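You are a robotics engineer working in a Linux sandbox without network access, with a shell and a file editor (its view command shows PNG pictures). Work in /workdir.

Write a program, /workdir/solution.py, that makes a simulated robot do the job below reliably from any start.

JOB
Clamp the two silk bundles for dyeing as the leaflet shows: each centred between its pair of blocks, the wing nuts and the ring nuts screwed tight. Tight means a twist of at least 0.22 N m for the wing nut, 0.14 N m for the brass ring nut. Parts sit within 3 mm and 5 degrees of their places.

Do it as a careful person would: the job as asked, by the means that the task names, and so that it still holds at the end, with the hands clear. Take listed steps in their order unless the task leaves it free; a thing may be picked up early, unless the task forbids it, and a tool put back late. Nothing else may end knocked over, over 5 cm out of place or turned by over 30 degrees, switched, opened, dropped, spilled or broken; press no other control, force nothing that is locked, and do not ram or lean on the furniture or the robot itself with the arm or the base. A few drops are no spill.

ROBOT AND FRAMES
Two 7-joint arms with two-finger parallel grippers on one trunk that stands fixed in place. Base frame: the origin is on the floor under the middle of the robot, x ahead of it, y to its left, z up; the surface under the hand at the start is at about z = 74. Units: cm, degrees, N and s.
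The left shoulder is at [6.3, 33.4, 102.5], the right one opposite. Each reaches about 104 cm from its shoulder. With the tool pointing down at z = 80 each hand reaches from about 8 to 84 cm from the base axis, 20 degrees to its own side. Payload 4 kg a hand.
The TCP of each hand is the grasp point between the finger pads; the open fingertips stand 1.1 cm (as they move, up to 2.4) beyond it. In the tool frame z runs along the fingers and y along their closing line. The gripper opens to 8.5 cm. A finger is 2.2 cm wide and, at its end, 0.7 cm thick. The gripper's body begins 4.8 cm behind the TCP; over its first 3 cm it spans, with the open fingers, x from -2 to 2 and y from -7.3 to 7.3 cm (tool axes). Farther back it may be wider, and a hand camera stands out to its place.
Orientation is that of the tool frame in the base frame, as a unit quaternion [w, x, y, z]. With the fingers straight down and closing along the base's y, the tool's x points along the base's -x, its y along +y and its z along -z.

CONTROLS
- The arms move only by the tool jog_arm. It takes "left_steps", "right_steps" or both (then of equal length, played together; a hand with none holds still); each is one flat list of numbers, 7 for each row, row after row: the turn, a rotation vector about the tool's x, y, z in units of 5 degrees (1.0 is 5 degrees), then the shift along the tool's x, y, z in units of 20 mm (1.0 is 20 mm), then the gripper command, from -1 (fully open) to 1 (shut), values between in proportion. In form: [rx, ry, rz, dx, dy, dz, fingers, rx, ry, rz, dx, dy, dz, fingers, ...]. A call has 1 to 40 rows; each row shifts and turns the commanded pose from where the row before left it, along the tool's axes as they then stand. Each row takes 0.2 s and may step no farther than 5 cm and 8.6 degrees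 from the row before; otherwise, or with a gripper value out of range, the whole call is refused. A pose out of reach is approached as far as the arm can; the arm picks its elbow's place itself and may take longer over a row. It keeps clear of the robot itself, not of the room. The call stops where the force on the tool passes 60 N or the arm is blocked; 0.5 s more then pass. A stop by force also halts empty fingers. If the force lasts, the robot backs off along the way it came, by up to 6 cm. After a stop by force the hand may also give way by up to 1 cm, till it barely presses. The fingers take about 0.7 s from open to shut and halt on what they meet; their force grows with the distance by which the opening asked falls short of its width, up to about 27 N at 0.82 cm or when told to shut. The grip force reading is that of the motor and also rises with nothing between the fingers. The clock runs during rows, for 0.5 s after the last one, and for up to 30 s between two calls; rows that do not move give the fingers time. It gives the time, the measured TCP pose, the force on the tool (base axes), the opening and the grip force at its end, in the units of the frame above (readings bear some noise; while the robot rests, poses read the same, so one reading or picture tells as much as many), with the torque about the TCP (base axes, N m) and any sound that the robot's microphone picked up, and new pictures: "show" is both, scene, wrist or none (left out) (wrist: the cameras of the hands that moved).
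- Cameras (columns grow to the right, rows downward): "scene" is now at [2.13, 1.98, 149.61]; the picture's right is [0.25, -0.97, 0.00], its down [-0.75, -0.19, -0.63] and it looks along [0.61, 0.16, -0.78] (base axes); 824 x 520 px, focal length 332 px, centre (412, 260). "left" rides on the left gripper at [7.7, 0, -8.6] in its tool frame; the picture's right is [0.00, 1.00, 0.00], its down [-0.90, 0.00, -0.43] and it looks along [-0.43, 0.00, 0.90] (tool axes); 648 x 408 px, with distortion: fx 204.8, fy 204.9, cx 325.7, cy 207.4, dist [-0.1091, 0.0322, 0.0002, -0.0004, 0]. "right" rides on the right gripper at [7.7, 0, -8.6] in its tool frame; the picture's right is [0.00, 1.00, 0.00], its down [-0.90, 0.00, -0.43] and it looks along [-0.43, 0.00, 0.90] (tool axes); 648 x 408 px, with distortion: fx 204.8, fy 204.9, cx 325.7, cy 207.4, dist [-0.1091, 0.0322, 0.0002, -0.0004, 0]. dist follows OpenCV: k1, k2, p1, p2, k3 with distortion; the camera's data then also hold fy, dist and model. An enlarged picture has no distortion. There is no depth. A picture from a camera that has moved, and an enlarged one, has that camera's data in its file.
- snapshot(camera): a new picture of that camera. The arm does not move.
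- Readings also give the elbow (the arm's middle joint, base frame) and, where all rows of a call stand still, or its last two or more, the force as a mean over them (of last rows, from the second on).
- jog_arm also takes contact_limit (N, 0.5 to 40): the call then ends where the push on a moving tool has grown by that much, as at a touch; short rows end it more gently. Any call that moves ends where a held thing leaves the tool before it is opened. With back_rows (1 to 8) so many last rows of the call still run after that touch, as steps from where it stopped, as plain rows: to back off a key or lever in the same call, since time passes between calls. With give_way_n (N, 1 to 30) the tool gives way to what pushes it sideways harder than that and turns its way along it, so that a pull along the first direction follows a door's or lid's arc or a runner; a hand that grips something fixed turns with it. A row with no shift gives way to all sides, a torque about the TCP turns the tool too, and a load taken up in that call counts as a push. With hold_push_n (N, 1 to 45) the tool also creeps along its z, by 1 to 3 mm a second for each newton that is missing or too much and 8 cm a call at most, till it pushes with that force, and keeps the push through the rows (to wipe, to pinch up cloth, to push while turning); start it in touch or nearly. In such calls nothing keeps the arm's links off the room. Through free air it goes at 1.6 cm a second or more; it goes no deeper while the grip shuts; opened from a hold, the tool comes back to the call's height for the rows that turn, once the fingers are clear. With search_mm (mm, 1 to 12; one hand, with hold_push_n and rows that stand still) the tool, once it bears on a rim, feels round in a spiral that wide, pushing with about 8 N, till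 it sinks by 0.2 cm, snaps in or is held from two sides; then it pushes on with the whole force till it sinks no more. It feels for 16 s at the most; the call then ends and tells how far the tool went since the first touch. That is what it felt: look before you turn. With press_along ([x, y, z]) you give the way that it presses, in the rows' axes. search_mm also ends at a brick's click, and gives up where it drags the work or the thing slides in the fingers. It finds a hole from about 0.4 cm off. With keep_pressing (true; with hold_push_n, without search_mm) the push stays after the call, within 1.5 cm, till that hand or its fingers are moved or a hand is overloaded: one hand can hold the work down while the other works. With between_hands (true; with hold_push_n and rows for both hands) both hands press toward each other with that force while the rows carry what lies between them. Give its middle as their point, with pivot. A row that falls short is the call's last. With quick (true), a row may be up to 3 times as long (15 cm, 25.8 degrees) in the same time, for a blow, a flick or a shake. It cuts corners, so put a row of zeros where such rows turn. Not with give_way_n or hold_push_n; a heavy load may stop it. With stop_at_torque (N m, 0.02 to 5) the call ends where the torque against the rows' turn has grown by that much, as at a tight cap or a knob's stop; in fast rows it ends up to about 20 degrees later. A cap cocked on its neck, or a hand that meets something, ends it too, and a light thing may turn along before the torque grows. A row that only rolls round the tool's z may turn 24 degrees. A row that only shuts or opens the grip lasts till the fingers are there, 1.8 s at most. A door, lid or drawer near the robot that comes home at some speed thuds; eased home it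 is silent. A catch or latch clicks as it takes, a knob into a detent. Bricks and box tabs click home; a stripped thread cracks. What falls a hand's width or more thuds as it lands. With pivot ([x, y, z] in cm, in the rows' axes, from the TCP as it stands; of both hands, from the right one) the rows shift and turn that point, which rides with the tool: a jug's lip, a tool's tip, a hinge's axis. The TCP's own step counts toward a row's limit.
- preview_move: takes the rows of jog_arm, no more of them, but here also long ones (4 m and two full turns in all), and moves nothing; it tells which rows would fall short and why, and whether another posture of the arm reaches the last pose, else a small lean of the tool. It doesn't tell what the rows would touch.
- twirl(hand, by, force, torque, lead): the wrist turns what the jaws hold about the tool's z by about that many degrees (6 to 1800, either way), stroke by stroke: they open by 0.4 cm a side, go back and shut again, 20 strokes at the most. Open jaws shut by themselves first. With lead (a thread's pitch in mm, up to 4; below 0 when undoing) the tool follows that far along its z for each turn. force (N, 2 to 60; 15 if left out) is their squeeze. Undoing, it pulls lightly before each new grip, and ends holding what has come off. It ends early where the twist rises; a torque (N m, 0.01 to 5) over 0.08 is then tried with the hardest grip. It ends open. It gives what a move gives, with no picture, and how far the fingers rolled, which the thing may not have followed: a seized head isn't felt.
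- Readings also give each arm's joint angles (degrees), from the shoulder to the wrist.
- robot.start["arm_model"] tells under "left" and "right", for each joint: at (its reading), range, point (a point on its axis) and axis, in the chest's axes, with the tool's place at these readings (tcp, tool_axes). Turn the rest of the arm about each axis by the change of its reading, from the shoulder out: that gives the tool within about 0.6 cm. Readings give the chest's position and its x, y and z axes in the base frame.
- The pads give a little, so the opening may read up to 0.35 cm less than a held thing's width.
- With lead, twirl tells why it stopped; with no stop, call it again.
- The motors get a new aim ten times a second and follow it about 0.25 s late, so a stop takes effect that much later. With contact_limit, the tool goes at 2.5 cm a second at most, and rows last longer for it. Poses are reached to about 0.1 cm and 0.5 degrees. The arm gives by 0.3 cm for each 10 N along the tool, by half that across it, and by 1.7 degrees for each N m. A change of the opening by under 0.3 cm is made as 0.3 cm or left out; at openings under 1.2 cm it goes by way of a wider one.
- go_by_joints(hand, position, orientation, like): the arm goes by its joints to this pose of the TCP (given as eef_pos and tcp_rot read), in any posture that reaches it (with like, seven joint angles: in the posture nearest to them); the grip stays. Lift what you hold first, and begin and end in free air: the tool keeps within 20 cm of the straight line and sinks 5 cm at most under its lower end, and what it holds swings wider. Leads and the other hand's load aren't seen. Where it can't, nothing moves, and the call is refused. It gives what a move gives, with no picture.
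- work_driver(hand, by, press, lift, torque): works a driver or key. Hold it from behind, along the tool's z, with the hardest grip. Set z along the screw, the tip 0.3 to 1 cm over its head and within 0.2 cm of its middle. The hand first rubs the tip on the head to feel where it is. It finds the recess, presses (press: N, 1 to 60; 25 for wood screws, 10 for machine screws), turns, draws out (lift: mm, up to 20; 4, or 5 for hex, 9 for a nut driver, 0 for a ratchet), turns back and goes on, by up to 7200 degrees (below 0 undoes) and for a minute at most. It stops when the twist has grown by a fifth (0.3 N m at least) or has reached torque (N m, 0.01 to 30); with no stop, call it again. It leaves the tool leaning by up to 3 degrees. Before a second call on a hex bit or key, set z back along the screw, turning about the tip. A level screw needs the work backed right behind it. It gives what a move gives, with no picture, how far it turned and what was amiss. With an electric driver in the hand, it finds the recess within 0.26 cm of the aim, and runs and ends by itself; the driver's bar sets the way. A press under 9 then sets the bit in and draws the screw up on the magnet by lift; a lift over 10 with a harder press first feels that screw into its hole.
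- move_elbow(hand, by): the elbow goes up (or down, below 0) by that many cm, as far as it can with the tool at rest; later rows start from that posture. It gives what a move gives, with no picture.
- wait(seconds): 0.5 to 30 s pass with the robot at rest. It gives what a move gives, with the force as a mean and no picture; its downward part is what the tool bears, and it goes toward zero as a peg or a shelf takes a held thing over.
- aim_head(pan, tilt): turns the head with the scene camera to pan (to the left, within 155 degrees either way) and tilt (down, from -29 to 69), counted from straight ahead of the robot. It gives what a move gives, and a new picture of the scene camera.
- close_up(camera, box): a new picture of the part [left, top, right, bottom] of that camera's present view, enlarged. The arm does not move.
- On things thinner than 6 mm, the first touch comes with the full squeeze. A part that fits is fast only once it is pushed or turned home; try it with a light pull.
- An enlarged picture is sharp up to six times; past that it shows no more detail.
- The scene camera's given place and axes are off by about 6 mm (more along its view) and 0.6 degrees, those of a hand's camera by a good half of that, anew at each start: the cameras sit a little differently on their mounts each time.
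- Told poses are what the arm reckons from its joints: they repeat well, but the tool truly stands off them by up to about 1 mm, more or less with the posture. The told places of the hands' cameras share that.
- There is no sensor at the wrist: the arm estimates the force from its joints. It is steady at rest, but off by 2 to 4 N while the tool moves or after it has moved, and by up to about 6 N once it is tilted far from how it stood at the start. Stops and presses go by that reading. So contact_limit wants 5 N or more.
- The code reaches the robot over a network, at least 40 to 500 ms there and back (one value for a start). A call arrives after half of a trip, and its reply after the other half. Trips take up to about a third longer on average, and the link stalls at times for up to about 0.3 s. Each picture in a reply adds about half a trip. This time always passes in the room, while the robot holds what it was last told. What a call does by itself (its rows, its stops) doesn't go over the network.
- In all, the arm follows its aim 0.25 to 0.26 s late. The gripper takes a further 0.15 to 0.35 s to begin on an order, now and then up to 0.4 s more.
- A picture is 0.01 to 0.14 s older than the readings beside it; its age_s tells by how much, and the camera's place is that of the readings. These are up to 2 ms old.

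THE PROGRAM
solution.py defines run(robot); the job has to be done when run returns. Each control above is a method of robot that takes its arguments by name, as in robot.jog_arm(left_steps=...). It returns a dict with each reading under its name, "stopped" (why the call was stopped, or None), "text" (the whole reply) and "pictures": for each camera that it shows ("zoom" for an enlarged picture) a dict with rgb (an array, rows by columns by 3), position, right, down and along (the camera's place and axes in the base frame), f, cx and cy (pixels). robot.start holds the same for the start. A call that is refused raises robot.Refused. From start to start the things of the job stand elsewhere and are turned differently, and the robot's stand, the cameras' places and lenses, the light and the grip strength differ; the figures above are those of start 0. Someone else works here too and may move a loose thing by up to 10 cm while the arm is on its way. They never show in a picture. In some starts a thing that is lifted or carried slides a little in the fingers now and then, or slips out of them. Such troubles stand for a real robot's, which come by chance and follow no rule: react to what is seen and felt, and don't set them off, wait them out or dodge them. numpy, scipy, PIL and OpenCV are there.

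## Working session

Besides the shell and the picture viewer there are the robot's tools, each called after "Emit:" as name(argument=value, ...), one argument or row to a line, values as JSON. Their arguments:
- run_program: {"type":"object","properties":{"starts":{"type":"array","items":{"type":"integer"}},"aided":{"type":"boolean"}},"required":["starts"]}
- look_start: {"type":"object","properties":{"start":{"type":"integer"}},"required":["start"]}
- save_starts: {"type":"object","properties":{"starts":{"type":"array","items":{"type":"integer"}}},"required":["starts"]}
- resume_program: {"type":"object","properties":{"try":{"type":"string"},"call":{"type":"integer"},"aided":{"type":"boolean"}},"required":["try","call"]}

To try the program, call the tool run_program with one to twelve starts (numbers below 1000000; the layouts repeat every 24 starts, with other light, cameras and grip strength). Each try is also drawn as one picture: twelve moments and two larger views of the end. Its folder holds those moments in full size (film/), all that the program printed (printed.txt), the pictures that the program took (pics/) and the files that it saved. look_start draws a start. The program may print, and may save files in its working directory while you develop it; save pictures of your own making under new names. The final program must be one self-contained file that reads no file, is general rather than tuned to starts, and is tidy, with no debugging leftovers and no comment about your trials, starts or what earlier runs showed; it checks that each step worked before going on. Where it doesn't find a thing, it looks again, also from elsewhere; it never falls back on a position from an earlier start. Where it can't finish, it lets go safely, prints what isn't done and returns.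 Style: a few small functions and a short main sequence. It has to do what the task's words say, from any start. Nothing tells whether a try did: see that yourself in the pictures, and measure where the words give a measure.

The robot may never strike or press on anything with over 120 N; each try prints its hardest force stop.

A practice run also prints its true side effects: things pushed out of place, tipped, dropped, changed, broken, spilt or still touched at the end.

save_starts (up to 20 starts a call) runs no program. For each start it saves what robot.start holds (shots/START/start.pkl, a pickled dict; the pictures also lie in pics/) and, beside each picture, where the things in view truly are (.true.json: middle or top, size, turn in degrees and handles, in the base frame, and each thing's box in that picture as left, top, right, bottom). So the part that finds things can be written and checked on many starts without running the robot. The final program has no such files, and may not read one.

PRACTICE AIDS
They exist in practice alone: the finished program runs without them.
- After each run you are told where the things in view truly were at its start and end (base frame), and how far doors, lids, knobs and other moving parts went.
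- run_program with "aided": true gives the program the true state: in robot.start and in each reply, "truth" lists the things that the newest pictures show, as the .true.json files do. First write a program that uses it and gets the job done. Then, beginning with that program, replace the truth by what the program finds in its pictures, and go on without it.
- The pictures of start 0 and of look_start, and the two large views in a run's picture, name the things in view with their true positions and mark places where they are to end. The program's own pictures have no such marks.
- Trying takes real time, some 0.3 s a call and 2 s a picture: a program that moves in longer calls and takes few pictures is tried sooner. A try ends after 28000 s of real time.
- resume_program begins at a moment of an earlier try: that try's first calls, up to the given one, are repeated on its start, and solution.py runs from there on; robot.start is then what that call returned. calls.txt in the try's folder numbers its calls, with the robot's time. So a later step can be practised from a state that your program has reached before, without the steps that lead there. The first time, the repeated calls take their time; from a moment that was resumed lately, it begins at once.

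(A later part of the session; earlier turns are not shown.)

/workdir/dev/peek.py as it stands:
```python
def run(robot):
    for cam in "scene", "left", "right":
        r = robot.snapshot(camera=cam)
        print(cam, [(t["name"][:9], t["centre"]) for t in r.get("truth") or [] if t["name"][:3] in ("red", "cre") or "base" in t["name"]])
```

```bash
cd /workdir; for s in 348 340; do echo == $s; grep -E "TRUE|twist_home ->|tighten STATE" runs/045_start$s/log.txt | awk -F'[][s]' '$2>500' | cut -c1-200 | awk '/TRUE/{k=$0; sub(/^[^T]*TRUE/,"",k); gsub(/ (wi|br)[0-9.]*:[^ ]*/,"",k); if(k==p) next; p=k} {print}' | head -70; done
```

```text
== 348
[512s c292] TRUE [64.5  1.5] y-90.0 t0 | re77.2:0,0 cr78.6:0,-1 re80.0:0,0 cl81.1:0,0 ye82.2:0,0 pi83.5:0,0 ye84.9:0,0 cl86.0:0,0
[642s c362] TRUE [64.5  1.5] y-90.0 t0 | re77.2:0,0 cr78.6:0,0 re80.0:0,0 cl81.1:0,0 ye82.2:0,0 pi83.5:0,0 ye84.9:0,0 cl86.0:0,1 wi88.5:y-55
[665s c370] TRUE [64.6  1.4] y-90.0 t0 | re77.2:0,0 cr78.6:0,-1 re80.0:0,0 cl81.1:-1,0 ye82.2:0,0 pi83.5:0,0 ye84.9:0,0 cl86.0:0,0 wi88.4:y125
[707s c385] TRUE [64.6  1.4] y-90.0 t0 | re77.2:0,0 cr78.6:0,-1 re80.0:0,-1 cl81.1:-1,-1 ye82.2:0,0 pi83.5:0,0 ye84.9:0,0 cl86.0:0,0 wi88.3:y125
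[749s c400] TRUE [64.6  1.4] y-90.0 t0 | re77.2:0,-1 cr78.6:0,-1 re80.0:0,-1 cl81.1:-1,-1 ye82.2:0,0 pi83.6:0,0 ye85.0:0,0 cl86.1:0,0 wi88.1:y125
[771s c409] TRUE [64.6  1.3] y-90.0 t0 | re77.2:0,0 cr78.6:0,0 re80.0:0,0 cl81.1:-1,0 ye82.2:0,1 pi83.6:0,1 ye85.0:0,0 cl86.1:0,1 wi88.1:y-55
[796s c418] TRUE [64.6  1.3] y-90.0 t0 | re77.2:0,0 cr78.6:0,0 re80.0:0,0 cl81.1:-1,0 ye82.2:0,0 pi83.6:0,1 ye85.0:0,0 cl86.1:0,1 wi88.0:y124
[880s c463] TRUE [64.6  1.3] y-90.0 t0 | re77.2:0,0 cr78.6:0,0 re80.0:-1,0 cl81.1:-1,0 ye82.2:0,0 pi83.6:0,1 ye85.0:0,0 cl86.1:0,1 wi88.0:y125 wi88.5:y47
[904s c474] TRUE [64.6  1.3] y-90.0 t0 | re77.2:0,0 cr78.6:0,0 re80.0:0,0 cl81.1:-1,0 ye82.2:0,0 pi83.6:0,1 ye85.0:0,0 cl86.1:0,1 wi88.0:y125 wi88.4:y-132
[927s c482] TRUE [64.6  1.3] y-90.0 t0 | re77.2:0,0 cr78.6:0,0 re80.0:0,0 cl81.1:-1,0 ye82.2:0,1 pi83.6:0,1 ye85.0:0,0 cl86.1:0,1 wi88.0:y125 wi88.4:y48
[971s c500] TRUE [64.6  1.4] y-90.0 t0 | re77.2:0,0 cr78.6:0,-1 re80.0:0,-1 cl81.1:-1,0 ye82.2:0,0 pi83.6:0,0 ye85.0:0,0 cl86.1:0,0 wi88.0:y125 wi88.2:y47
[995s c509] TRUE [64.6  1.4] y-90.0 t0 | re77.2:0,0 cr78.6:0,-1 re80.0:0,0 cl81.1:-1,0 ye82.2:0,0 pi83.6:0,0 ye85.0:0,0 cl86.1:0,0 wi88.0:y125 wi88.2:y-131
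[1040s c525] TRUE [64.6  1.4] y-90.0 t0 | re77.2:0,0 cr78.6:1,-1 re80.0:0,0 cl81.1:0,0 ye82.2:0,0 pi83.6:1,0 ye85.0:0,0 cl86.1:0,0 wi88.0:y124 wi88.1:y-133
[1055s c530] tighten STATE n=12
[1111s c560] twist_home -> False 0.18/1.60 0.06/1.60 -0.02/1.60 0.14/1.60 0.21/1.60 0.16/1.60 0.08/1.60 0.03/1.60 -0.10/1.60 -0.09/1.60 0.00/1.60 0.19/1.60 0.00/1.60 0.04/1.60 -0.15/1.60 -0.05/1.60 -0
[1124s c565] tighten STATE n=12
[1136s c571] TRUE [64.6  1.4] y-90.0 t0 | re77.2:0,0 cr78.6:1,-1 re80.0:0,0 cl81.1:0,0 ye82.2:0,0 pi83.6:1,0 ye85.0:1,0 cl86.1:0,0 wi87.9:y-132 wi88.0:y124
[1189s c601] twist_home -> False -0.08/1.60 0.04/1.60 0.04/1.60 0.04/1.60 0.11/1.60 0.10/1.60 0.03/1.60 0.03/1.60 -0.01/1.60 0.07/1.60 0.09/1.60 0.09/1.60 0.02/1.60 0.02/1.60 0.01/1.60 -0.01/1.60 0.02
[1195s c604] TRUE [64.6  1.4] y-90.0 t0 | re77.2:1,0 cr78.6:1,-1 re80.0:0,0 cl81.1:0,0 ye82.2:1,0 pi83.6:1,0 ye85.0:1,0 cl86.1:1,0 wi87.9:y-54 wi87.9:y-132
[1232s c628] twist_home -> False -0.10/1.60 -0.03/1.60 -0.01/1.60 -0.08/1.60 -0.06/1.60 0.04/1.60 -0.03/1.60 -0.02/1.60 -0.08/1.60 0.03/1.60 -0.01/1.60 0.00/1.60 -0.08/1.60 0.06/1.60 -0.09/1.60 -0.05/
[1245s c633] tighten STATE n=12
[1257s c639] TRUE [64.7  1.4] y-90.0 t0 | re77.2:0,0 cr78.6:0,-1 re80.0:-1,0 cl81.1:-1,0 ye82.2:0,0 pi83.6:0,0 ye85.0:0,0 cl86.1:0,0 wi87.9:y116 wi87.9:y-132
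[1277s c648] TRUE [64.7  1.4] y-90.0 t0 | re77.2:0,0 cr78.6:0,-1 re80.0:-1,0 cl81.1:-1,0 ye82.2:0,0 pi83.6:0,0 ye85.0:0,0 cl86.0:0,0 wi87.9:y116 wi87.9:y-132
[1312s c671] twist_home -> False 0.08/1.60 0.18/1.60 0.30/1.60 0.20/1.60 0.17/1.60 0.24/1.60 0.17/1.60 0.08/1.60 0.06/1.54 0.20/1.47 0.27/1.47 0.30/1.47 0.28/1.47 0.22/1.47 0.63/1.54 0.69/1.54 0.70/1.
[1319s c674] TRUE [64.7  1.4] y-90.0 t0 | re77.2:0,0 cr78.6:0,0 re80.0:0,0 cl81.1:-1,0 ye82.2:0,0 pi83.5:0,0 ye84.9:0,0 cl86.0:0,0 wi87.9:y116 wi87.9:y67
[1340s c687] twist_home -> True 0.09/1.57 0.07/1.54 0.77/1.57 0.87/1.57 1.23/1.60 1.14/1.60
[1352s c692] tighten STATE n=12
[1364s c698] TRUE [64.7  1.4] y-90.0 t0 | re77.2:0,0 cr78.6:0,0 re80.0:0,0 cl81.1:-1,0 ye82.2:0,0 pi83.6:0,0 ye85.0:0,0 cl86.1:0,0 wi87.9:y116 wi87.9:y37
[1384s c707] TRUE [64.7  1.4] y-90.0 t0 | re77.2:0,0 cr78.6:0,0 re80.0:0,0 cl81.1:-1,0 ye82.2:0,0 pi83.5:0,0 ye84.9:0,0 cl86.0:0,0 wi87.9:y116 wi87.9:y37
[1405s c718] twist_home -> True 0.09/1.57 -0.04/1.47 0.66/1.54 0.72/1.57 0.79/1.57 0.83/1.57 0.90/1.60
[1425s c727] TRUE [64.6  1.4] y-90.0 t0 | re77.2:1,0 cr78.6:1,-1 re80.0:0,0 cl81.1:0,0 ye82.2:1,0 pi83.6:1,0 ye85.0:1,0 cl86.0:1,0 wi87.9:y77 wi87.9:y37
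[1473s c754] TRUE [64.7  1.4] y-91.0 t0 | re77.2:0,0 cr78.6:1,-1 re80.0:0,0 cl81.1:-1,0 ye82.2:0,0 pi83.6:0,0 ye85.0:0,0 cl86.0:0,0 wi87.9:y76 wi87.9:y37 br92.4:y-55
[1495s c761] TRUE [64.7  1.4] y-91.0 t0 | re77.2:1,0 cr78.6:1,0 re80.0:0,0 cl81.1:0,0 ye82.2:0,0 pi83.6:0,0 ye85.0:0,0 cl86.0:0,0 wi87.9:y77 wi87.9:y37 br92.3:y125
[1519s c769] TRUE [64.7  1.4] y-91.0 t0 | re77.2:1,0 cr78.6:1,-1 re80.0:0,0 cl81.1:0,0 ye82.2:0,0 pi83.6:0,0 ye85.0:0,0 cl86.0:0,0 wi87.9:y77 wi87.9:y37 br92.3:y-55
[1543s c780] TRUE [64.8  1.4] y-90.0 t0 | re77.2:0,-1 cr78.6:0,-1 re80.0:0,-1 cl81.1:-1,-1 ye82.2:0,0 pi83.6:0,0 ye85.0:0,0 cl86.0:-1,0 wi87.9:y77 wi87.9:y37 br92.2:y125
[1563s c787] TRUE [64.8  1.3] y-90.0 t0 | re77.2:0,0 cr78.6:0,0 re80.0:0,0 cl81.1:-1,0 ye82.2:0,1 pi83.6:0,1 ye85.0:0,1 cl86.0:-1,1 wi87.9:y77 wi87.9:y37 br92.1:y-55
[1588s c798] TRUE [64.8  1.4] y-90.0 t0 | re77.2:0,-1 cr78.6:0,-1 re80.0:0,-1 cl81.1:-1,-1 ye82.2:0,0 pi83.6:0,0 ye85.0:0,0 cl86.0:0,0 wi87.9:y77 wi87.9:y37 br92.1:y124
[1608s c805] TRUE [64.8  1.3] y-90.0 t0 | re77.2:0,0 cr78.6:0,0 re80.0:0,0 cl81.1:-1,0 ye82.2:0,1 pi83.6:0,1 ye85.0:0,1 cl86.0:0,1 wi87.9:y77 wi87.9:y37 br92.0:y-55
[1630s c813] TRUE [64.8  1.3] y-90.0 t0 | re77.2:0,0 cr78.6:0,0 re80.0:0,0 cl81.1:-1,0 ye82.2:0,1 pi83.6:0,1 ye85.0:0,0 cl86.0:-1,1 wi87.9:y77 wi87.9:y37 br91.9:y126
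[1659s c825] TRUE [64.8  1.3] y-91.0 t0 | re77.2:0,0 cr78.6:0,-1 re80.0:0,0 cl81.1:-1,0 ye82.2:0,0 pi83.6:0,0 ye85.0:0,0 cl86.0:0,0 wi87.9:y77 wi87.9:y37 br91.9:y-55
[1672s c831] TRUE [64.8  1.3] y-91.0 t0 | re77.2:0,0 cr78.6:0,-1 re80.0:0,0 cl81.1:-1,0 ye82.2:0,0 pi83.5:0,0 ye84.9:0,0 cl86.0:0,0 wi87.9:y77 wi87.9:y37 br91.9:y-55
[1709s c855] twist_home -> False 0.12/0.67 -0.06/0.67 -0.06/0.67 -0.02/0.67 -0.06/0.67 -0.13/0.67 -0.07/0.67 -0.09/0.67 -0.04/0.67 0.01/0.67 -0.07/0.67 -0.12/0.67 -0.03/0.67 -0.11/0.67 -0.03/0.67 -0.0
[1717s c858] TRUE [64.8  1.3] y-91.0 t0 | re77.2:0,0 cr78.6:0,-1 re80.0:0,-1 cl81.1:-1,0 ye82.2:0,0 pi83.5:0,0 ye84.9:0,0 cl86.0:0,0 wi87.9:y77 wi87.9:y37 br91.8:y125
[1754s c882] twist_home -> False -0.05/0.67 -0.17/0.67 -0.07/0.67 0.03/0.67 -0.08/0.67 -0.05/0.67 -0.08/0.67 -0.08/0.67 -0.09/0.67 -0.12/0.67 -0.08/0.67 -0.03/0.67 -0.02/0.67 0.00/0.67 -0.01/0.67 0.15
[1761s c885] TRUE [64.8  1.3] y-91.0 t0 | re77.2:0,0 cr78.6:1,-1 re80.0:0,-1 cl81.1:0,-1 ye82.2:0,0 pi83.5:0,0 ye84.9:0,0 cl86.0:0,0 wi87.9:y77 wi87.9:y37 br91.7:y-65
[1798s c909] twist_home -> False -0.04/0.67 -0.08/0.67 -0.05/0.67 -0.04/0.67 0.06/0.67 -0.04/0.67 -0.03/0.67 0.01/0.67 0.02/0.67 0.08/0.67 -0.02/0.67 0.06/0.67 0.06/0.67 0.11/0.67 0.03/0.67 -0.02/0.67
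[1805s c912] TRUE [64.8  1.2] y-91.0 t0 | re77.2:0,0 cr78.6:1,0 re80.0:0,0 cl81.1:0,0 ye82.2:0,0 pi83.5:0,1 ye84.9:0,0 cl86.0:0,1 wi87.9:y77 wi87.9:y37 br91.7:y124
[1819s c920] twist_home -> True 0.04/0.67 0.08/0.67 0.18/0.70 0.87/0.80 0.94/1.22
[1843s c929] TRUE [64.8  1.2] y-91.0 t0 | re77.2:0,0 cr78.6:1,0 re80.0:0,0 cl81.1:0,0 ye82.2:0,0 pi83.6:0,1 ye85.0:0,0 cl86.0:0,1 wi87.9:y77 wi87.9:y37 br91.7:y90
[1944s c988] TRUE [64.9  1.2] y-91.0 t0 | re77.2:0,0 cr78.6:0,0 re80.0:0,0 cl81.1:-1,0 ye82.2:0,0 pi83.6:0,1 ye85.0:0,0 cl86.0:0,1 wi87.9:y77 wi87.9:y37 br91.7:y90 br92.4:y-133
[1966s c995] TRUE [64.9  1.2] y-91.0 t0 | re77.2:0,0 cr78.6:1,0 re80.0:0,0 cl81.1:0,0 ye82.2:0,0 pi83.6:0,1 ye85.0:0,0 cl86.0:0,1 wi87.9:y77 wi87.9:y37 br91.7:y90 br92.4:y48
[1993s c1006] TRUE [65.   1.2] y-91.0 t0 | re77.2:0,0 cr78.6:0,0 re80.0:0,0 cl81.1:-1,0 ye82.2:-1,0 pi83.6:0,1 ye85.0:-1,0 cl86.0:-1,1 wi87.9:y77 wi87.9:y37 br91.7:y89 br92.3:y-132
[2020s c1017] TRUE [65.   1.2] y-91.0 t0 | re77.2:0,0 cr78.6:0,0 re80.0:0,0 cl81.1:-1,0 ye82.2:0,0 pi83.6:0,1 ye85.0:0,0 cl86.0:0,1 wi87.9:y77 wi87.9:y37 br91.7:y89 br92.2:y48
[2047s c1028] TRUE [65.   1.2] y-91.0 t0 | re77.2:0,0 cr78.6:0,0 re80.0:0,0 cl81.1:-1,0 ye82.2:0,0 pi83.6:0,0 ye85.0:0,0 cl86.0:0,1 wi87.9:y76 wi87.9:y37 br91.7:y89 br92.2:y-132
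[2073s c1038] TRUE [65.   1.2] y-91.0 t0 | re77.2:0,0 cr78.6:1,0 re80.0:0,0 cl81.1:-1,0 ye82.2:0,0 pi83.6:0,1 ye85.0:0,0 cl86.0:0,1 wi87.9:y76 wi87.9:y36 br91.7:y89 br92.1:y48
[2096s c1045] TRUE [65.1  1.3] y-91.0 t0 | re77.2:0,0 cr78.6:0,-1 re80.0:0,0 cl81.1:-1,0 ye82.2:-1,0 pi83.6:0,0 ye85.0:-1,0 cl86.0:-1,0 wi87.9:y76 wi87.9:y36 br91.7:y89 br92.0:y-132
[2149s c1065] TRUE [65.1  1.3] y-92.0 t0 | re77.2:1,0 cr78.6:1,0 re80.0:0,0 cl81.1:0,0 ye82.2:0,0 pi83.6:0,1 ye85.0:0,0 cl86.0:0,1 wi87.9:y76 wi87.9:y36 br91.7:y88 br91.9:y-132
[2176s c1074] TRUE [65.2  1.4] y-92.0 t0 | re77.2:0,0 cr78.6:0,-1 re80.0:0,0 cl81.1:-1,0 ye82.2:0,0 pi83.6:0,0 ye85.0:0,0 cl86.0:0,0 wi87.9:y75 wi87.9:y36 br91.7:y88 br91.9:y48
[2188s c1080] TRUE [65.2  1.4] y-92.0 t0 | re77.2:0,0 cr78.6:0,-1 re80.0:0,0 cl81.1:-1,0 ye82.2:0,0 pi83.5:0,0 ye84.9:0,0 cl86.0:0,0 wi87.9:y75 wi87.9:y36 br91.7:y88 br91.8:y48
[2227s c1104] twist_home -> False 0.11/0.67 0.12/0.67 -0.07/0.67 -0.04/0.67 -0.10/0.67 -0.13/0.67 -0.01/0.67 0.03/0.67 -0.01/0.67 0.03/0.67 0.08/0.67 0.00/0.67 0.10/0.67 0.20/0.67 0.07/0.67 -0.09/0.67
[2268s c1128] twist_home -> False 0.22/0.67 0.15/0.67 0.28/0.67 0.06/0.67 0.06/0.67 0.15/0.67 0.15/0.67 0.08/0.67 -0.06/0.67 0.06/0.67 -0.03/0.67 -0.06/0.67 -0.08/0.67 0.25/0.67 0.18/0.67 0.01/0.67 -0
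[2304s c1149] twist_home -> True 0.14/0.67 0.16/0.67 0.02/0.67 0.10/0.67 -0.01/0.67 0.02/0.67 0.07/0.67 0.15/0.67 0.16/0.67 0.00/0.67 0.12/0.67 0.23/0.67 0.25/0.67 0.83/0.99
== 340
[529s c335] TRUE [64.5  6.5] y-90.0 t0 | re77.2:0,0 cr78.6:0,0 re80.0:-1,0 cl81.1:0,-1 ye82.2:-1,0 pi83.6:0,1 ye85.0:0,-1 cl93.6:y90t1
[532s c338] TRUE [64.5  6.5] y-90.0 t0 | re77.2:0,0 cr78.6:0,0 re80.0:-1,0 cl81.1:0,-1 ye82.2:-1,0 pi83.6:0,1 ye85.0:0,-1 cl93.5:y90t1
[547s c350] TRUE [64.5  6.5] y-90.0 t0 | re77.2:0,0 cr78.6:0,0 re80.0:-1,0 cl81.1:0,0 ye82.2:-1,0 pi83.5:0,1 ye84.9:0,-1 cl86.0:0,0
[586s c379] TRUE [64.5  6.5] y-90.0 t0 | re77.2:0,0 cr78.6:0,0 re80.0:-1,0 cl81.1:0,-1 ye82.2:-1,0 pi83.5:0,1 ye84.9:0,-1 cl86.0:0,0
[672s c433] TRUE [64.5  6.5] y-90.0 t0 | re77.2:0,0 cr78.6:0,0 re80.0:-1,0 cl81.1:0,0 ye82.2:-1,0 pi83.5:0,1 ye84.9:0,0 cl86.0:0,0 wi88.5:y129
[690s c440] TRUE [64.5  6.5] y-90.0 t0 | re77.2:1,0 cr78.6:0,0 re80.0:0,0 cl81.1:0,-1 ye82.2:-1,0 pi83.5:0,1 ye84.9:0,-1 cl86.0:0,0 wi88.4:y-49
[711s c448] TRUE [64.5  6.5] y-90.0 t0 | re77.2:1,0 cr78.6:0,-1 re80.0:0,-1 cl81.1:1,-1 ye82.2:-1,0 pi83.5:0,0 ye84.9:0,-1 cl86.0:0,0 wi88.3:y129
[731s c457] TRUE [64.6  6.4] y-90.0 t0 | re77.2:0,0 cr78.6:-1,0 re80.0:-1,0 cl81.1:0,0 ye82.2:-1,0 pi83.5:-1,1 ye84.9:0,0 cl86.0:-1,0 wi88.3:y-50
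[749s c464] TRUE [64.6  6.4] y-90.0 t0 | re77.2:0,0 cr78.6:-1,0 re80.0:-1,0 cl81.1:0,0 ye82.2:-1,0 pi83.5:-1,1 ye84.9:0,-1 cl86.0:-1,0 wi88.2:y130
[767s c471] TRUE [64.6  6.4] y-90.0 t0 | re77.2:0,0 cr78.6:-1,-1 re80.0:-1,0 cl81.1:0,-1 ye82.2:-1,0 pi83.6:-1,0 ye85.0:0,-1 cl86.1:-1,0 wi88.1:y-51
[791s c482] TRUE [64.6  6.4] y-90.0 t0 | re77.2:0,0 cr78.6:-1,-1 re80.0:-1,0 cl81.1:0,-1 ye82.2:-1,0 pi83.6:0,0 ye85.0:0,-1 cl86.1:-1,0 wi88.1:y130
[813s c493] TRUE [64.7  6.3] y-89.0 t0 | re77.2:0,0 cr78.6:-1,-1 re80.0:-1,0 cl81.1:0,-1 ye82.2:-1,0 pi83.6:0,0 ye85.0:0,-1 cl86.1:0,0 wi88.0:y-50
[839s c504] TRUE [64.7  6.3] y-90.0 t0 | re77.2:0,0 cr78.6:-1,-1 re80.0:-1,-1 cl81.1:0,-1 ye82.2:-1,0 pi83.6:0,0 ye85.0:0,-1 cl86.1:-1,0 wi88.0:y130
[872s c525] TRUE [64.7  6.3] y-90.0 t0 | re77.2:0,0 cr78.6:0,-1 re80.0:-1,-1 cl81.1:0,-1 ye82.2:-1,0 pi83.6:0,0 ye85.0:0,-1 cl86.1:0,0 wi88.0:y130 wi88.5:y51
[894s c536] TRUE [64.7  6.3] y-90.0 t0 | re77.2:1,0 cr78.6:0,-1 re80.0:0,-1 cl81.1:0,-1 ye82.2:-1,0 pi83.6:0,0 ye85.0:0,-1 cl86.1:0,0 wi88.0:y130 wi88.4:y-127
[934s c553] TRUE [64.7  6.3] y-90.0 t0 | re77.2:0,0 cr78.6:0,-1 re80.0:0,0 cl81.1:0,-1 ye82.2:-1,0 pi83.6:0,0 ye85.0:0,-1 cl86.1:0,0 wi88.0:y130 wi88.3:y-128
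[956s c564] TRUE [64.7  6.3] y-90.0 t0 | re77.2:1,0 cr78.6:0,-1 re80.0:0,0 cl81.1:0,-1 ye82.2:-1,0 pi83.6:0,1 ye85.0:0,-1 cl86.1:0,0 wi88.0:y130 wi88.2:y52
[977s c573] TRUE [64.8  6.3] y-90.0 t0 | re77.2:0,0 cr78.6:-1,0 re80.0:-1,0 cl81.1:0,0 ye82.2:-1,0 pi83.6:-1,1 ye85.0:0,0 cl86.1:-1,1 wi88.0:y130 wi88.2:y-128
[997s c580] TRUE [64.8  6.4] y-90.0 t0 | re77.2:0,0 cr78.6:-1,-1 re80.0:-1,-1 cl81.1:0,-1 ye82.2:-1,0 pi83.6:-1,0 ye85.0:0,-1 cl86.1:-1,0 wi88.0:y130 wi88.1:y51
[1032s c597] tighten STATE n=12
[1052s c606] TRUE [64.8  6.4] y-90.0 t0 | re77.2:0,0 cr78.6:-1,-1 re80.0:-1,0 cl81.1:0,-1 ye82.2:-1,0 pi83.6:-1,0 ye85.0:0,-1 cl86.1:-1,0 wi87.9:y130 wi88.0:y52
[1082s c629] twist_home -> False -0.13/1.60 -0.05/1.60 -0.06/1.60 -0.12/1.60 -0.15/1.60 0.14/1.60 -0.17/1.60 -0.12/1.60 -0.10/1.60 0.02/1.60 -0.09/1.60 -0.18/1.60 -0.04/1.60 0.03/1.60 -0.12/1.60 -0.05
[1089s c632] TRUE [64.8  6.4] y-90.0 t0 | re77.2:0,0 cr78.6:-1,-1 re80.0:-1,0 cl81.1:0,-1 ye82.2:-1,0 pi83.6:0,0 ye85.0:0,-1 cl86.1:-1,0 wi87.9:y130 wi87.9:y-137
[1120s c657] twist_home -> False -0.14/1.60 -0.01/1.60 -0.01/1.60 -0.06/1.60 -0.07/1.60 -0.16/1.60 -0.10/1.60 -0.10/1.60 -0.02/1.60 -0.07/1.60 -0.01/1.60 -0.10/1.60 -0.21/1.60 -0.16/1.56 -0.16/1.48 -0
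[1126s c660] TRUE [64.8  6.4] y-90.0 t0 | re77.2:0,0 cr78.6:-1,0 re80.0:-1,0 cl81.1:0,0 ye82.2:-1,0 pi83.6:-1,1 ye85.0:0,0 cl86.1:-1,1 wi87.9:y130 wi87.9:y67
[1160s c684] twist_home -> False -0.03/1.56 -0.02/1.51 0.09/1.48 0.09/1.48 0.12/1.48 0.23/1.51 0.31/1.51 0.15/1.51 0.34/1.51 0.54/1.56 0.56/1.56 0.66/1.56 0.49/1.56 0.64/1.56 0.62/1.56 0.50/1.60 0.71/
[1170s c689] tighten STATE n=12
[1183s c695] TRUE [64.9  6.4] y-90.0 t0 | re77.2:0,0 cr78.6:-1,0 re80.0:-1,0 cl81.1:0,0 ye82.2:-1,1 pi83.6:-1,1 ye85.0:-1,0 cl86.1:-1,1t1 wi87.8:y-102 wi88.0:y134
[1200s c704] TRUE [64.9  6.4] y-90.0 t0 | re77.2:0,0 cr78.6:-1,0 re80.0:-1,0 cl81.1:0,0 ye82.2:-1,0 pi83.5:-1,1 ye84.9:0,0t1 cl86.0:-1,1t1 wi87.8:y-102 wi88.0:y134
[1232s c727] twist_home -> False 0.00/1.56 -0.06/1.51 0.22/1.51 0.33/1.51 0.02/1.48 0.03/1.48 0.10/1.48 0.03/1.48 0.04/1.48 0.06/1.48 0.07/1.48 -0.05/1.48 0.07/1.48 0.14/1.48 0.18/1.48 0.11/1.48 0.13/
[1239s c730] TRUE [64.9  6.4] y-90.0 t0 | re77.2:0,0 cr78.6:0,-1 re80.0:0,0 cl81.0:0,-1 ye82.1:-1,0 pi83.5:0,1 ye84.9:0,0 cl86.0:-1,1 wi87.8:y-101 wi87.9:y-30
[1264s c748] twist_home -> True 0.03/1.56 0.11/1.48 1.01/1.60 0.20/1.51 0.07/1.51 0.21/1.51 0.31/1.51 0.73/1.60 0.72/1.60 0.74/1.60 0.93/1.60 0.99/1.63 0.98/1.99
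[1274s c753] tighten STATE n=12
[1285s c759] TRUE [64.9  6.4] y-90.0 t0 | re77.2:1,0 cr78.6:0,-1 re80.0:0,-1 cl81.1:0,-1 ye82.1:-1,0 pi83.5:0,1 ye84.9:0,0 cl86.0:0,1 wi87.8:y-100 wi87.9:y-122
[1302s c768] TRUE [64.9  6.4] y-90.0 t0 | re77.2:1,0 cr78.6:0,-1 re79.9:0,-1 cl81.0:0,-1 ye82.1:-1,0 pi83.5:0,1 ye84.9:0,0 cl86.0:0,1 wi87.8:y-100 wi87.9:y-122
[1317s c779] twist_home -> True -0.01/1.56 -0.10/1.48 0.69/1.60 1.16/1.99
[1342s c790] TRUE [65.2  6.2] y-92.0 t0 | re77.2:0,0 cr78.6:0,0 re80.0:0,0 cl81.1:0,0 ye82.1:-1,1 pi83.5:0,2 ye84.9:0,1 cl86.0:-1,1 wi87.8:y-103 wi87.9:y-123
[1383s c818] TRUE [65.3  6.2] y-92.0 t0 | re77.2:0,0 cr78.6:-1,0 re80.0:-1,0 cl81.1:0,0 ye82.1:-2,1 pi83.5:-1,2 ye84.9:-1,1 cl86.0:-1,1 wi87.8:y-103 wi87.9:y-124 br92.4:y129
[1403s c825] TRUE [65.3  6.2] y-93.0 t0 | re77.2:0,0 cr78.6:-1,-1 re80.0:-1,-1 cl81.1:0,-1 ye82.1:-2,0 pi83.5:-1,1 ye84.9:-1,0 cl86.0:-1,1 wi87.8:y-103 wi87.9:y-124 br92.3:y-51
[1424s c833] TRUE [65.3  6.2] y-93.0 t0 | re77.2:0,-1 cr78.6:-1,-1 re80.0:-1,-1 cl81.1:0,-1 ye82.1:-1,0 pi83.5:-1,1 ye84.9:-1,0 cl86.0:-1,0 wi87.8:y-103 wi87.9:y-124 br92.3:y129
[1441s c840] TRUE [65.3  6.1] y-93.0 t0 | re77.2:0,0 cr78.6:0,0 re80.0:0,0 cl81.1:0,0 ye82.1:-1,0 pi83.5:-1,2 ye84.9:0,0 cl86.0:-1,1 wi87.8:y-103 wi87.9:y-124 br92.2:y-51
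[1460s c847] TRUE [65.3  6.1] y-93.0 t0 | re77.2:1,0 cr78.6:0,-1 re80.0:0,-1 cl81.1:0,-1 ye82.1:-1,0 pi83.5:0,1 ye84.9:0,0 cl86.0:-1,1 wi87.8:y-103 wi87.9:y-124 br92.1:y129
[1482s c857] TRUE [65.3  6.1] y-93.0 t0 | re77.2:1,0 cr78.6:0,-1 re80.0:0,-1 cl81.1:0,-1 ye82.1:-1,0 pi83.5:0,1 ye84.9:0,0 cl86.0:0,0 wi87.8:y-103 wi87.9:y-124 br92.1:y-51
[1501s c868] TRUE [65.4  6. ] y-92.0 t0 | re77.2:0,0 cr78.6:0,-1 re80.0:0,-1 cl81.1:0,-1 ye82.1:-1,0 pi83.5:-1,1 ye84.9:0,0 cl86.0:-1,1 wi87.8:y-103 wi87.9:y-124 br92.0:y129
[1523s c879] TRUE [65.4  5.9] y-92.0 t0 | re77.2:0,0 cr78.6:-1,0 re80.0:-1,0 cl81.1:0,0 ye82.1:-1,0 pi83.5:-1,1 ye84.9:-1,0 cl86.0:-1,1 wi87.8:y-103 wi87.9:y-123 br91.9:y-51
[1546s c890] TRUE [65.4  5.9] y-92.0 t0 | re77.2:0,0 cr78.6:-1,-1 re80.0:-1,-1 cl81.1:0,-1 ye82.1:-2,0 pi83.5:-1,1 ye84.9:-1,0 cl86.0:-1,1 wi87.8:y-102 wi87.9:y-123 br91.9:y129
[1568s c898] TRUE [65.4  5.9] y-92.0 t0 | re77.2:0,0 cr78.6:-1,-1 re80.0:-1,-1 cl81.1:0,-1 ye82.1:-2,0 pi83.5:-1,1 ye84.9:-1,0 cl86.0:-1,0 wi87.8:y-102 wi87.9:y-123 br91.8:y-51
[1580s c904] TRUE [65.4  5.9] y-92.0 t0 | re77.2:0,0 cr78.6:-1,-1 re79.9:-1,-1 cl81.0:0,-1 ye82.1:-2,0 pi83.5:-1,1 ye84.9:-1,0 cl86.0:-1,0 wi87.8:y-102 wi87.9:y-123 br91.8:y-51
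[1613s c930] twist_home -> False 0.13/0.68 0.02/0.68 0.02/0.68 0.00/0.68 -0.03/0.68 0.02/0.68 0.09/0.68 -0.09/0.68 -0.03/0.68 0.03/0.68 0.08/0.68 0.05/0.68 0.12/0.68 0.07/0.68 -0.03/0.68 0.02/0.68 0.0
[1620s c933] TRUE [65.4  5.9] y-92.0 t0 | re77.2:0,-1 cr78.6:-1,-1 re79.9:-1,-1 cl81.0:0,-1 ye82.1:-2,0 pi83.5:-1,1 ye84.9:-1,0 cl86.0:-1,0 wi87.8:y-102 wi87.9:y-123 br91.7:y119
[1649s c956] twist_home -> False 0.05/0.68 -0.03/0.68 0.22/0.68 0.02/0.68 0.04/0.68 0.08/0.68 0.09/0.68 0.01/0.68 0.05/0.68 0.06/0.68 0.10/0.68 -0.03/0.68 0.07/0.68 0.09/0.68 0.09/0.68 0.00/0.68 0.07/
[1657s c959] TRUE [65.4  5.9] y-92.0 t0 | re77.2:0,-1 cr78.6:0,-1 re79.9:0,-1 cl81.0:0,-1 ye82.1:-1,0 pi83.5:-1,1 ye84.9:0,0 cl86.0:-1,0 wi87.8:y-102 wi87.9:y-123 br91.7:y-60
[1671s c968] twist_home -> True 0.03/0.68 0.21/0.72 0.28/0.72 0.74/0.96
[1692s c977] TRUE [65.4  5.9] y-92.0 t0 | re77.2:0,-1 cr78.6:0,-1 re80.0:0,-1 cl81.1:0,-1 ye82.1:-1,0 pi83.5:-1,1 ye84.9:0,0 cl86.0:-1,0 wi87.8:y-102 wi87.9:y-123 br91.7:y-91
[1735s c1000] TRUE [65.4  5.9] y-92.0 t0 | re77.2:0,-1 cr78.6:0,-1 re80.0:0,-1 cl81.1:0,-1 ye82.1:-1,0 pi83.5:0,1 ye84.9:0,0 cl86.0:-1,0 wi87.8:y-102 wi87.9:y-123 br91.7:y-91
[1776s c1028] TRUE [65.3  5.8] y-93.0 t0 | re77.2:0,0 cr78.6:-1,0 re80.0:-1,0 cl81.1:0,0 ye82.1:-1,1 pi83.5:0,2 ye84.9:0,1 cl86.0:0,1 wi87.8:y-103 wi87.9:y-124 br91.7:y-92 br92.4:y-128
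[1799s c1039] TRUE [65.3  5.8] y-93.0 t0 | re77.2:1,0 cr78.6:0,0 re80.0:0,0 cl81.1:0,0 ye82.1:-1,0 pi83.5:0,2 ye84.9:0,1 cl86.0:0,1 wi87.8:y-103 wi87.9:y-124 br91.7:y-93 br92.4:y51
[1820s c1046] TRUE [65.4  5.8] y-93.0 t0 | re77.2:0,0 cr78.6:-1,0 re80.0:-1,0 cl81.1:0,0 ye82.1:-2,0 pi83.5:-1,1 ye84.9:0,0 cl86.0:-1,1 wi87.8:y-104 wi87.9:y-124 br91.7:y-93 br92.3:y-129
[1844s c1057] TRUE [65.4  5.8] y-93.0 t0 | re77.2:0,0 cr78.6:-1,0 re80.0:-1,0 cl81.1:0,0 ye82.1:-1,0 pi83.5:0,1 ye84.9:0,0 cl86.0:0,1 wi87.8:y-104 wi87.9:y-124 br91.7:y-93 br92.2:y52
[1868s c1068] TRUE [65.4  5.8] y-94.0 t0 | re77.2:1,0 cr78.6:0,-1 re80.0:0,0 cl81.1:0,-1 ye82.1:-1,0 pi83.5:0,1 ye84.9:0,0 cl86.0:0,1 wi87.8:y-104 wi87.9:y-125 br91.7:y-93 br92.2:y-128
[1889s c1076] TRUE [65.4  5.8] y-94.0 t0 | re77.2:1,0 cr78.6:0,-1 re80.0:0,0 cl81.1:0,-1 ye82.1:-1,0 pi83.5:0,1 ye84.9:1,0 cl86.0:0,1 wi87.8:y-104 wi87.9:y-125 br91.7:y-93 br92.1:y52
[1912s c1085] TRUE [65.5  5.8] y-94.0 t0 | re77.2:0,0 cr78.6:-1,-1 re80.0:-1,0 cl81.1:0,-1 ye82.1:-1,0 pi83.5:0,1 ye84.9:0,0 cl86.0:0,1 wi87.8:y-104 wi87.9:y-125 br91.7:y-93 br92.0:y-128
[1933s c1092] TRUE [65.5  5.8] y-94.0 t0 | re77.2:0,0 cr78.6:0,-1 re80.0:0,-1 cl81.1:0,-1 ye82.1:-1,0 pi83.5:0,1 ye84.9:0,0 cl86.0:0,1 wi87.8:y-104 wi87.9:y-125 br91.7:y-93 br92.0:y52
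[1957s c1099] TRUE [65.6  5.8] y-94.0 t0 | re77.2:0,0 cr78.6:-1,-1 re80.0:-1,0 cl81.1:0,-1 ye82.1:-1,0 pi83.5:0,1 ye84.9:0,0 cl86.0:0,1 wi87.8:y-104 wi87.9:y-125 br91.7:y-94 br91.9:y-128
[1986s c1111] TRUE [65.7  5.8] y-95.0 t0 | re77.2:0,0 cr78.6:-1,0 re80.0:-1,0 cl81.1:0,0 ye82.1:-2,0 pi83.5:0,1 ye84.9:0,0 cl86.0:-1,1 wi87.8:y-105 wi87.9:y-126 br91.7:y-94 br91.9:y51
[1998s c1117] TRUE [65.7  5.8] y-95.0 t0 | re77.2:0,0 cr78.6:-1,0 re79.9:-1,0 cl81.0:0,0 ye82.1:-2,0 pi83.5:0,1 ye84.9:0,0 cl86.0:-1,1 wi87.8:y-105 wi87.9:y-126 br91.7:y-94 br91.8:y51
[2030s c1140] twist_home -> False -0.07/0.68 -0.07/0.68 -0.04/0.68 0.08/0.68 -0.16/0.68 -0.09/0.68 -0.06/0.68 0.01/0.68 0.01/0.68 -0.07/0.68 -0.10/0.68 -0.07/0.68 -0.17/0.68 -0.02/0.68 -0.18/0.68 -0.0
[2036s c1143] TRUE [65.7  5.8] y-95.0 t0 | re77.2:0,0 cr78.6:-1,0 re79.9:-1,0 cl81.0:0,0 ye82.1:-1,0 pi83.5:0,1 ye84.9:0,0 cl86.0:0,1 wi87.8:y-105 wi87.9:y-126 br91.7:y-94 br91.8:y-129
[2068s c1166] twist_home -> False -0.01/0.68 -0.08/0.68 -0.26/0.68 -0.17/0.68 -0.08/0.68 -0.06/0.68 -0.09/0.68 -0.14/0.68 -0.03/0.68 -0.11/0.68 0.07/0.68 0.10/0.68 -0.06/0.68 -0.07/0.68 -0.12/0.68 -0.
[2075s c1169] TRUE [65.7  5.8] y-95.0 t0 | re77.2:0,0 cr78.6:-1,0 re79.9:-1,0 cl81.0:0,0 ye82.1:-2,0 pi83.5:0,1 ye84.9:0,0 cl86.0:-1,1 wi87.8:y-105 wi87.9:y-126 br91.7:y-94 br91.7:y42
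```

```bash
cd /workdir; for s in 348 340 341 347; do echo == $s; grep -E "TRUE" runs/045_start$s/log.txt | awk -F'[][s]' '$2<560' | cut -c1-150 | awk '{k=$0; sub(/^[^|]*\|/,"",k); gsub(/ (ye|pi|cl|wi)[0-9.]*:[^ ]*/,"",k); if(k==p) next; p=k; print}' | head -14; done; cp dev/peek.py solution.py
```

```text
== 348
[16s c4] TRUE [64.5  1.5] y-90.0 t0 | 
[87s c30] TRUE [64.5  1.5] y-90.0 t0 | re93.5:-2,2
[97s c34] TRUE [64.5  1.5] y-90.0 t0 | re79.4:0,-2t1
[116s c49] TRUE [64.5  1.5] y-90.0 t0 | re77.2:0,0
[146s c68] TRUE [64.5  1.5] y-90.0 t0 | re77.2:0,0 cr93.8:1,1
[155s c72] TRUE [64.5  1.5] y-90.0 t0 | re77.2:0,0 cr80.6:0,0t1
[171s c85] TRUE [64.5  1.5] y-90.0 t0 | re77.2:0,0 cr78.6:0,-1
[203s c105] TRUE [64.5  1.5] y-90.0 t0 | re77.2:0,0 cr78.6:0,-1 re93.5:0,0
[212s c109] TRUE [64.5  1.5] y-90.0 t0 | re77.2:0,0 cr78.6:0,-1 re82.3:0,0t1
[229s c123] TRUE [64.5  1.5] y-90.0 t0 | re77.2:0,0 cr78.6:0,-1 re80.0:0,0
== 340
[15s c4] TRUE [64.5  6.5] y-90.0 t0 | 
[134s c54] TRUE [64.5  6.5] y-90.0 t0 | re93.4:-2,2t1
[134s c55] TRUE [64.5  6.5] y-90.0 t0 | re93.5:-1,2t1
[143s c58] TRUE [64.5  6.5] y-90.0 t0 | re79.2:-1,-1t1
[156s c70] TRUE [64.5  6.5] y-90.0 t0 | re77.2:0,0
[185s c89] TRUE [64.5  6.5] y-90.0 t0 | re77.2:0,0 cr93.7:2,-1t4
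[193s c93] TRUE [64.5  6.5] y-90.0 t0 | re77.2:0,0 cr80.6:-1,0t4
[193s c94] TRUE [64.5  6.5] y-90.0 t0 | re77.2:0,0 cr80.7:-1,0t4
[209s c107] TRUE [64.5  6.5] y-90.0 t0 | re77.2:0,0 cr78.6:0,-1
[240s c129] TRUE [64.5  6.5] y-90.0 t0 | re77.2:0,0 cr78.6:0,-1 re93.6:-1,1
[240s c130] TRUE [64.5  6.5] y-90.0 t0 | re77.2:0,0 cr78.6:0,-1 re93.7:-1,1
[247s c133] TRUE [64.5  6.5] y-90.0 t0 | re77.2:0,0 cr78.6:0,-1 re82.0:0,0
[261s c146] TRUE [64.5  6.5] y-90.0 t0 | re77.2:0,0 cr78.6:0,-1 re80.0:1,0
[279s c162] TRUE [64.5  6.5] y-90.0 t0 | re77.2:0,0 cr78.6:0,0 re80.0:-1,0
== 341
[15s c4] TRUE [64.5 -3.5] y-90.0 t0 | 
[80s c31] TRUE [64.5 -3.5] y-90.0 t0 | re93.7:-1,1t1
[80s c32] TRUE [64.5 -3.5] y-90.0 t0 | re93.6:-1,1t1
[89s c35] TRUE [64.5 -3.5] y-90.0 t0 | re79.3:0,0t1
[103s c49] TRUE [64.5 -3.5] y-90.0 t0 | re77.2:0,1
[125s c64] TRUE [64.5 -3.5] y-90.0 t0 | re77.2:0,1 cr93.7:0,1
[133s c68] TRUE [64.5 -3.5] y-90.0 t0 | re77.2:0,1 cr80.6:0,0
[133s c69] TRUE [64.5 -3.5] y-90.0 t0 | re77.2:0,1 cr80.7:0,0
[147s c81] TRUE [64.5 -3.5] y-90.0 t0 | re77.2:-1,1 cr78.6:0,0
[171s c101] TRUE [64.5 -3.5] y-90.0 t0 | re77.2:-1,1 cr78.6:0,0 re93.5:-1,0t1
[179s c105] TRUE [64.5 -3.5] y-90.0 t0 | re77.2:-1,1 cr78.6:0,0 re81.9:0,0
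[179s c106] TRUE [64.5 -3.5] y-90.0 t0 | re77.2:-1,1 cr78.6:0,0 re82.0:0,0
[189s c114] TRUE [64.5 -3.5] y-90.0 t0 | re77.2:-1,1 cr78.6:0,0 re80.0:0,-1
[237s c148] TRUE [64.5 -3.5] y-90.0 t0 | re77.2:0,1 cr78.6:0,0 re80.0:0,-1 cl81.1:0,1
== 347
[16s c4] TRUE [64.5  6.5] y-90.0 t0 | 
[97s c35] TRUE [64.5  6.5] y-90.0 t0 | re93.5:3,-1t1
[97s c36] TRUE [64.5  6.5] y-90.0 t0 | re93.5:3,-1
[107s c39] TRUE [64.5  6.5] y-90.0 t0 | re79.4:-1,-1t1
[130s c55] TRUE [64.5  6.5] y-90.0 t0 | re77.2:0,0
[166s c71] TRUE [64.5  6.5] y-90.0 t0 | re77.2:0,0 cr93.7:-2,2
[175s c75] TRUE [64.5  6.5] y-90.0 t0 | re77.2:0,0 cr80.7:0,1
[195s c88] TRUE [64.5  6.5] y-90.0 t0 | re77.2:0,0 cr78.6:0,-1
[227s c104] TRUE [64.5  6.5] y-90.0 t0 | re77.2:0,0 cr78.6:0,-1 re93.5:2,-1t1
[236s c108] TRUE [64.5  6.5] y-90.0 t0 | re77.2:0,0 cr78.6:0,-1 re82.0:0,0
[260s c125] TRUE [64.5  6.5] y-90.0 t0 | re77.2:0,0 cr78.6:0,-1 re80.0:0,0
[488s c254] TRUE [64.5  6.5] y-90.0 t0 | re77.2:0,0 cr78.6:0,-1 re80.0:-1,0 cl81.1:0,0 ye82.2:0,0 pi83.6:0,1
```

Emit:
resume_program(
  try="044_start348",
  call=303,
  aided=true,
)

```text
start 348: the program ran to its end; ended at 543 s after 3 calls; force stops 0; side effects: none; picture: runs/046_start348/film.png
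truly, at the start (base frame, cm): clamp base middle [64.5, 1.5, 82.7], turned -90.0 degrees; red round block middle [77.5, -16.0, 75.4], turned 90.0 degrees; red round block middle [68.0, -26.0, 75.4], turned 90.0 degrees; cream silk bundle middle [58.9, 17.9, 75.8], turned 98.0 degrees; clamp bar middle [77.5, 24.0, 75.5], turned 90.0 degrees; yellow square block middle [78.4, -24.5, 75.4], turned -123.0 degrees; yellow square block middle [68.0, -16.0, 75.4], turned 90.0 degrees; pink silk bundle middle [57.5, 30.2, 75.8], turned 88.0 degrees; clamp bar middle [68.0, 24.0, 75.5], turned 90.0 degrees; steel washer middle [77.5, 5.5, 75.8], turned 90.0 degrees; steel washer middle [77.5, -2.5, 75.8], turned 90.0 degrees; wing nut middle [62.4, -13.8, 75.8], turned 99.0 degrees; brass ring nut middle [61.1, -23.7, 77.0], turned -65.0 degrees; wing nut middle [55.5, -15.5, 75.8], turned 90.0 degrees; brass ring nut middle [56.3, -23.7, 77.0], turned 36.0 degrees; blue work board middle [67.0, 1.5, 74.8], turned -90.0 degrees
truly, at the end (base frame, cm): clamp base middle [64.5, 1.5, 82.7], turned -90.0 degrees; red round block middle [64.5, 1.4, 80.0], turned 90.0 degrees; cream silk bundle middle [64.5, 1.5, 78.6], turned 89.0 degrees; clamp bar middle [64.6, 1.6, 86.0], turned 90.0 degrees; yellow square block middle [64.5, 1.5, 84.9], turned 0.0 degrees; pink silk bundle middle [64.5, 1.6, 83.5], turned 89.0 degrees; clamp bar middle [64.5, 1.5, 81.1], turned 90.0 degrees; steel washer middle [77.5, 5.5, 75.8], turned 90.0 degrees; steel washer middle [77.5, -2.5, 75.8], turned 90.0 degrees; wing nut middle [62.4, -13.8, 75.8], turned 99.0 degrees; brass ring nut middle [61.1, -23.7, 77.0], turned -65.0 degrees; wing nut middle [55.5, -15.5, 75.8], turned 90.0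 degrees; brass ring nut middle [56.3, -23.7, 77.0], turned 36.0 degrees; blue work board middle [67.0, 1.5, 74.8], turned -90.0 degrees; clamp leaflet middle [94.0, 1.5, 87.3], turned -90.0 degrees; blue tie-dyed t-shirt middle [67.2, -55.4, 77.2], its own corners (two of the hem, then the upper outer ends) [[75.1, -54.9, 74.1], [67.9, -55.9, 74.1], [62.2, -45.6, 74.1], [72.7, -63.1, 74.1]], the middle of its top edge [58.8, -53.2, 74.5], 20% lying open
scene [('clamp bas', [64.5, 1.5, 82.7]), ('red round', [64.5, 1.4, 80.0]), ('red round', [64.5, 1.4, 77.2]), ('cream sil', [64.5, 1.5, 78.6])]
left [('clamp bas', [64.5, 1.5, 82.7]), ('red round', [64.5, 1.4, 80.0]), ('red round', [64.5, 1.4, 77.2]), ('cream sil', [64.5, 1.5, 78.6])]
right [('clamp bas', [64.5, 1.5, 82.7]), ('red round', [64.5, 1.4, 80.0]), ('cream sil', [64.5, 1.5, 78.6])]
```

```bash
cd /workdir; head -5 solution.py; sed -n 555,720p runs/044_start348/calls.txt | awk '{printf "%s:%s%s ", $1,$2, ($4=="jog_arm"?"":"("$4")")}'
```

```text
def run(robot):
    for cam in "scene", "left", "right":
        r = robot.snapshot(camera=cam)
        print(cam, [(t["name"][:9], t["centre"]) for t in r.get("truth") or [] if t["name"][:3] in ("red", "cre") or "base" in t["name"]])
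555:1098.2(close_up) 556:1103.3 557:1104.3 558:1105.8 559:1111.4 560:1113.0 561:1114.7 562:1121.6 563:1121.9(close_up) 564:1124.1 565:1126.9 566:1128.5 567:1129.5 568:1134.7 569:1135.0(close_up) 570:1135.4(close_up) 571:1140.4 572:1141.5 573:1143.3 574:1144.8 575:1146.2 576:1147.6 577:1149.0 578:1150.4 579:1151.8 580:1153.2 581:1154.5 582:1155.9 583:1157.3 584:1158.7 585:1160.2 586:1161.6 587:1163.0 588:1164.5 589:1165.9 590:1168.0 591:1169.4 592:1170.7 593:1173.1 594:1176.6 595:1180.1 596:1181.4(go_by_joints) 597:1183.0 598:1184.8 599:1189.6 600:1190.6(go_by_joints) 601:1195.1 602:1196.2 603:1196.5(close_up) 604:1199.0 605:1206.6 606:1206.9(close_up) 607:1209.2 608:1211.8 609:1213.3 610:1214.3 611:1215.9 612:1216.3(close_up) 613:1216.8(close_up) 614:1221.8 615:1223.3 616:1224.7 617:1226.1 618:1227.5 619:1228.9 620:1230.3 621:1231.7 622:1233.1 623:1234.4 624:1235.8 625:1237.2 626:1238.6 627:1240.0 628:1241.4 629:1242.8 630:1244.2 631:1245.6 632:1247.0 633:1248.3 634:1249.7 635:1251.3 636:1256.5 637:1256.8(close_up) 638:1257.2(close_up) 639:1262.2 640:1263.1 641:1264.2 642:1266.2 643:1267.6 644:1269.0 645:1270.4 646:1271.8 647:1273.2 648:1274.7 649:1276.1 650:1277.6 651:1279.0 652:1280.4 653:1281.8 654:1283.2 655:1284.6 656:1285.9 657:1287.4 658:1288.9 659:1290.2 660:1291.6 661:1293.8 662:1299.0 663:1299.3(close_up) 664:1299.7(close_up) 665:1305.6 666:1306.6 667:1307.7 668:1309.7 669:1311.1 670:1312.4 671:1313.8 672:1315.3 673:1316.6 674:1318.0 675:1319.4 676:1320.8 677:1322.5 678:1326.0 679:1329.8 680:1331.1(go_by_joints) 681:1332.7 682:1334.3 683:1338.3 684:1339.9(go_by_joints) 685:1344.0 686:1345.3 687:1345.5(close_up) 688:1348.3 689:1355.1 690:1355.4(close_up) 691:1357.6 692:1360.0 693:1361.5 694:1362.5 695:1364.2 696:1364.4(close_up) 697:1364.8(close_up) 698:1370.1 699:1371.0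 700:1372.0 701:1374.0 702:1375.3 703:1376.8 704:1378.1 705:1379.5 706:1381.0 707:1384.5 708:1388.0 709:1389.7(go_by_joints) 710:1391.3 711:1393.0 712:1397.0 713:1398.2(go_by_joints) 714:1401.0 715:1404.0 716:1404.2(close_up) 717:1406.1 718:1408.9 719:1409.9 720:1411.0 
```

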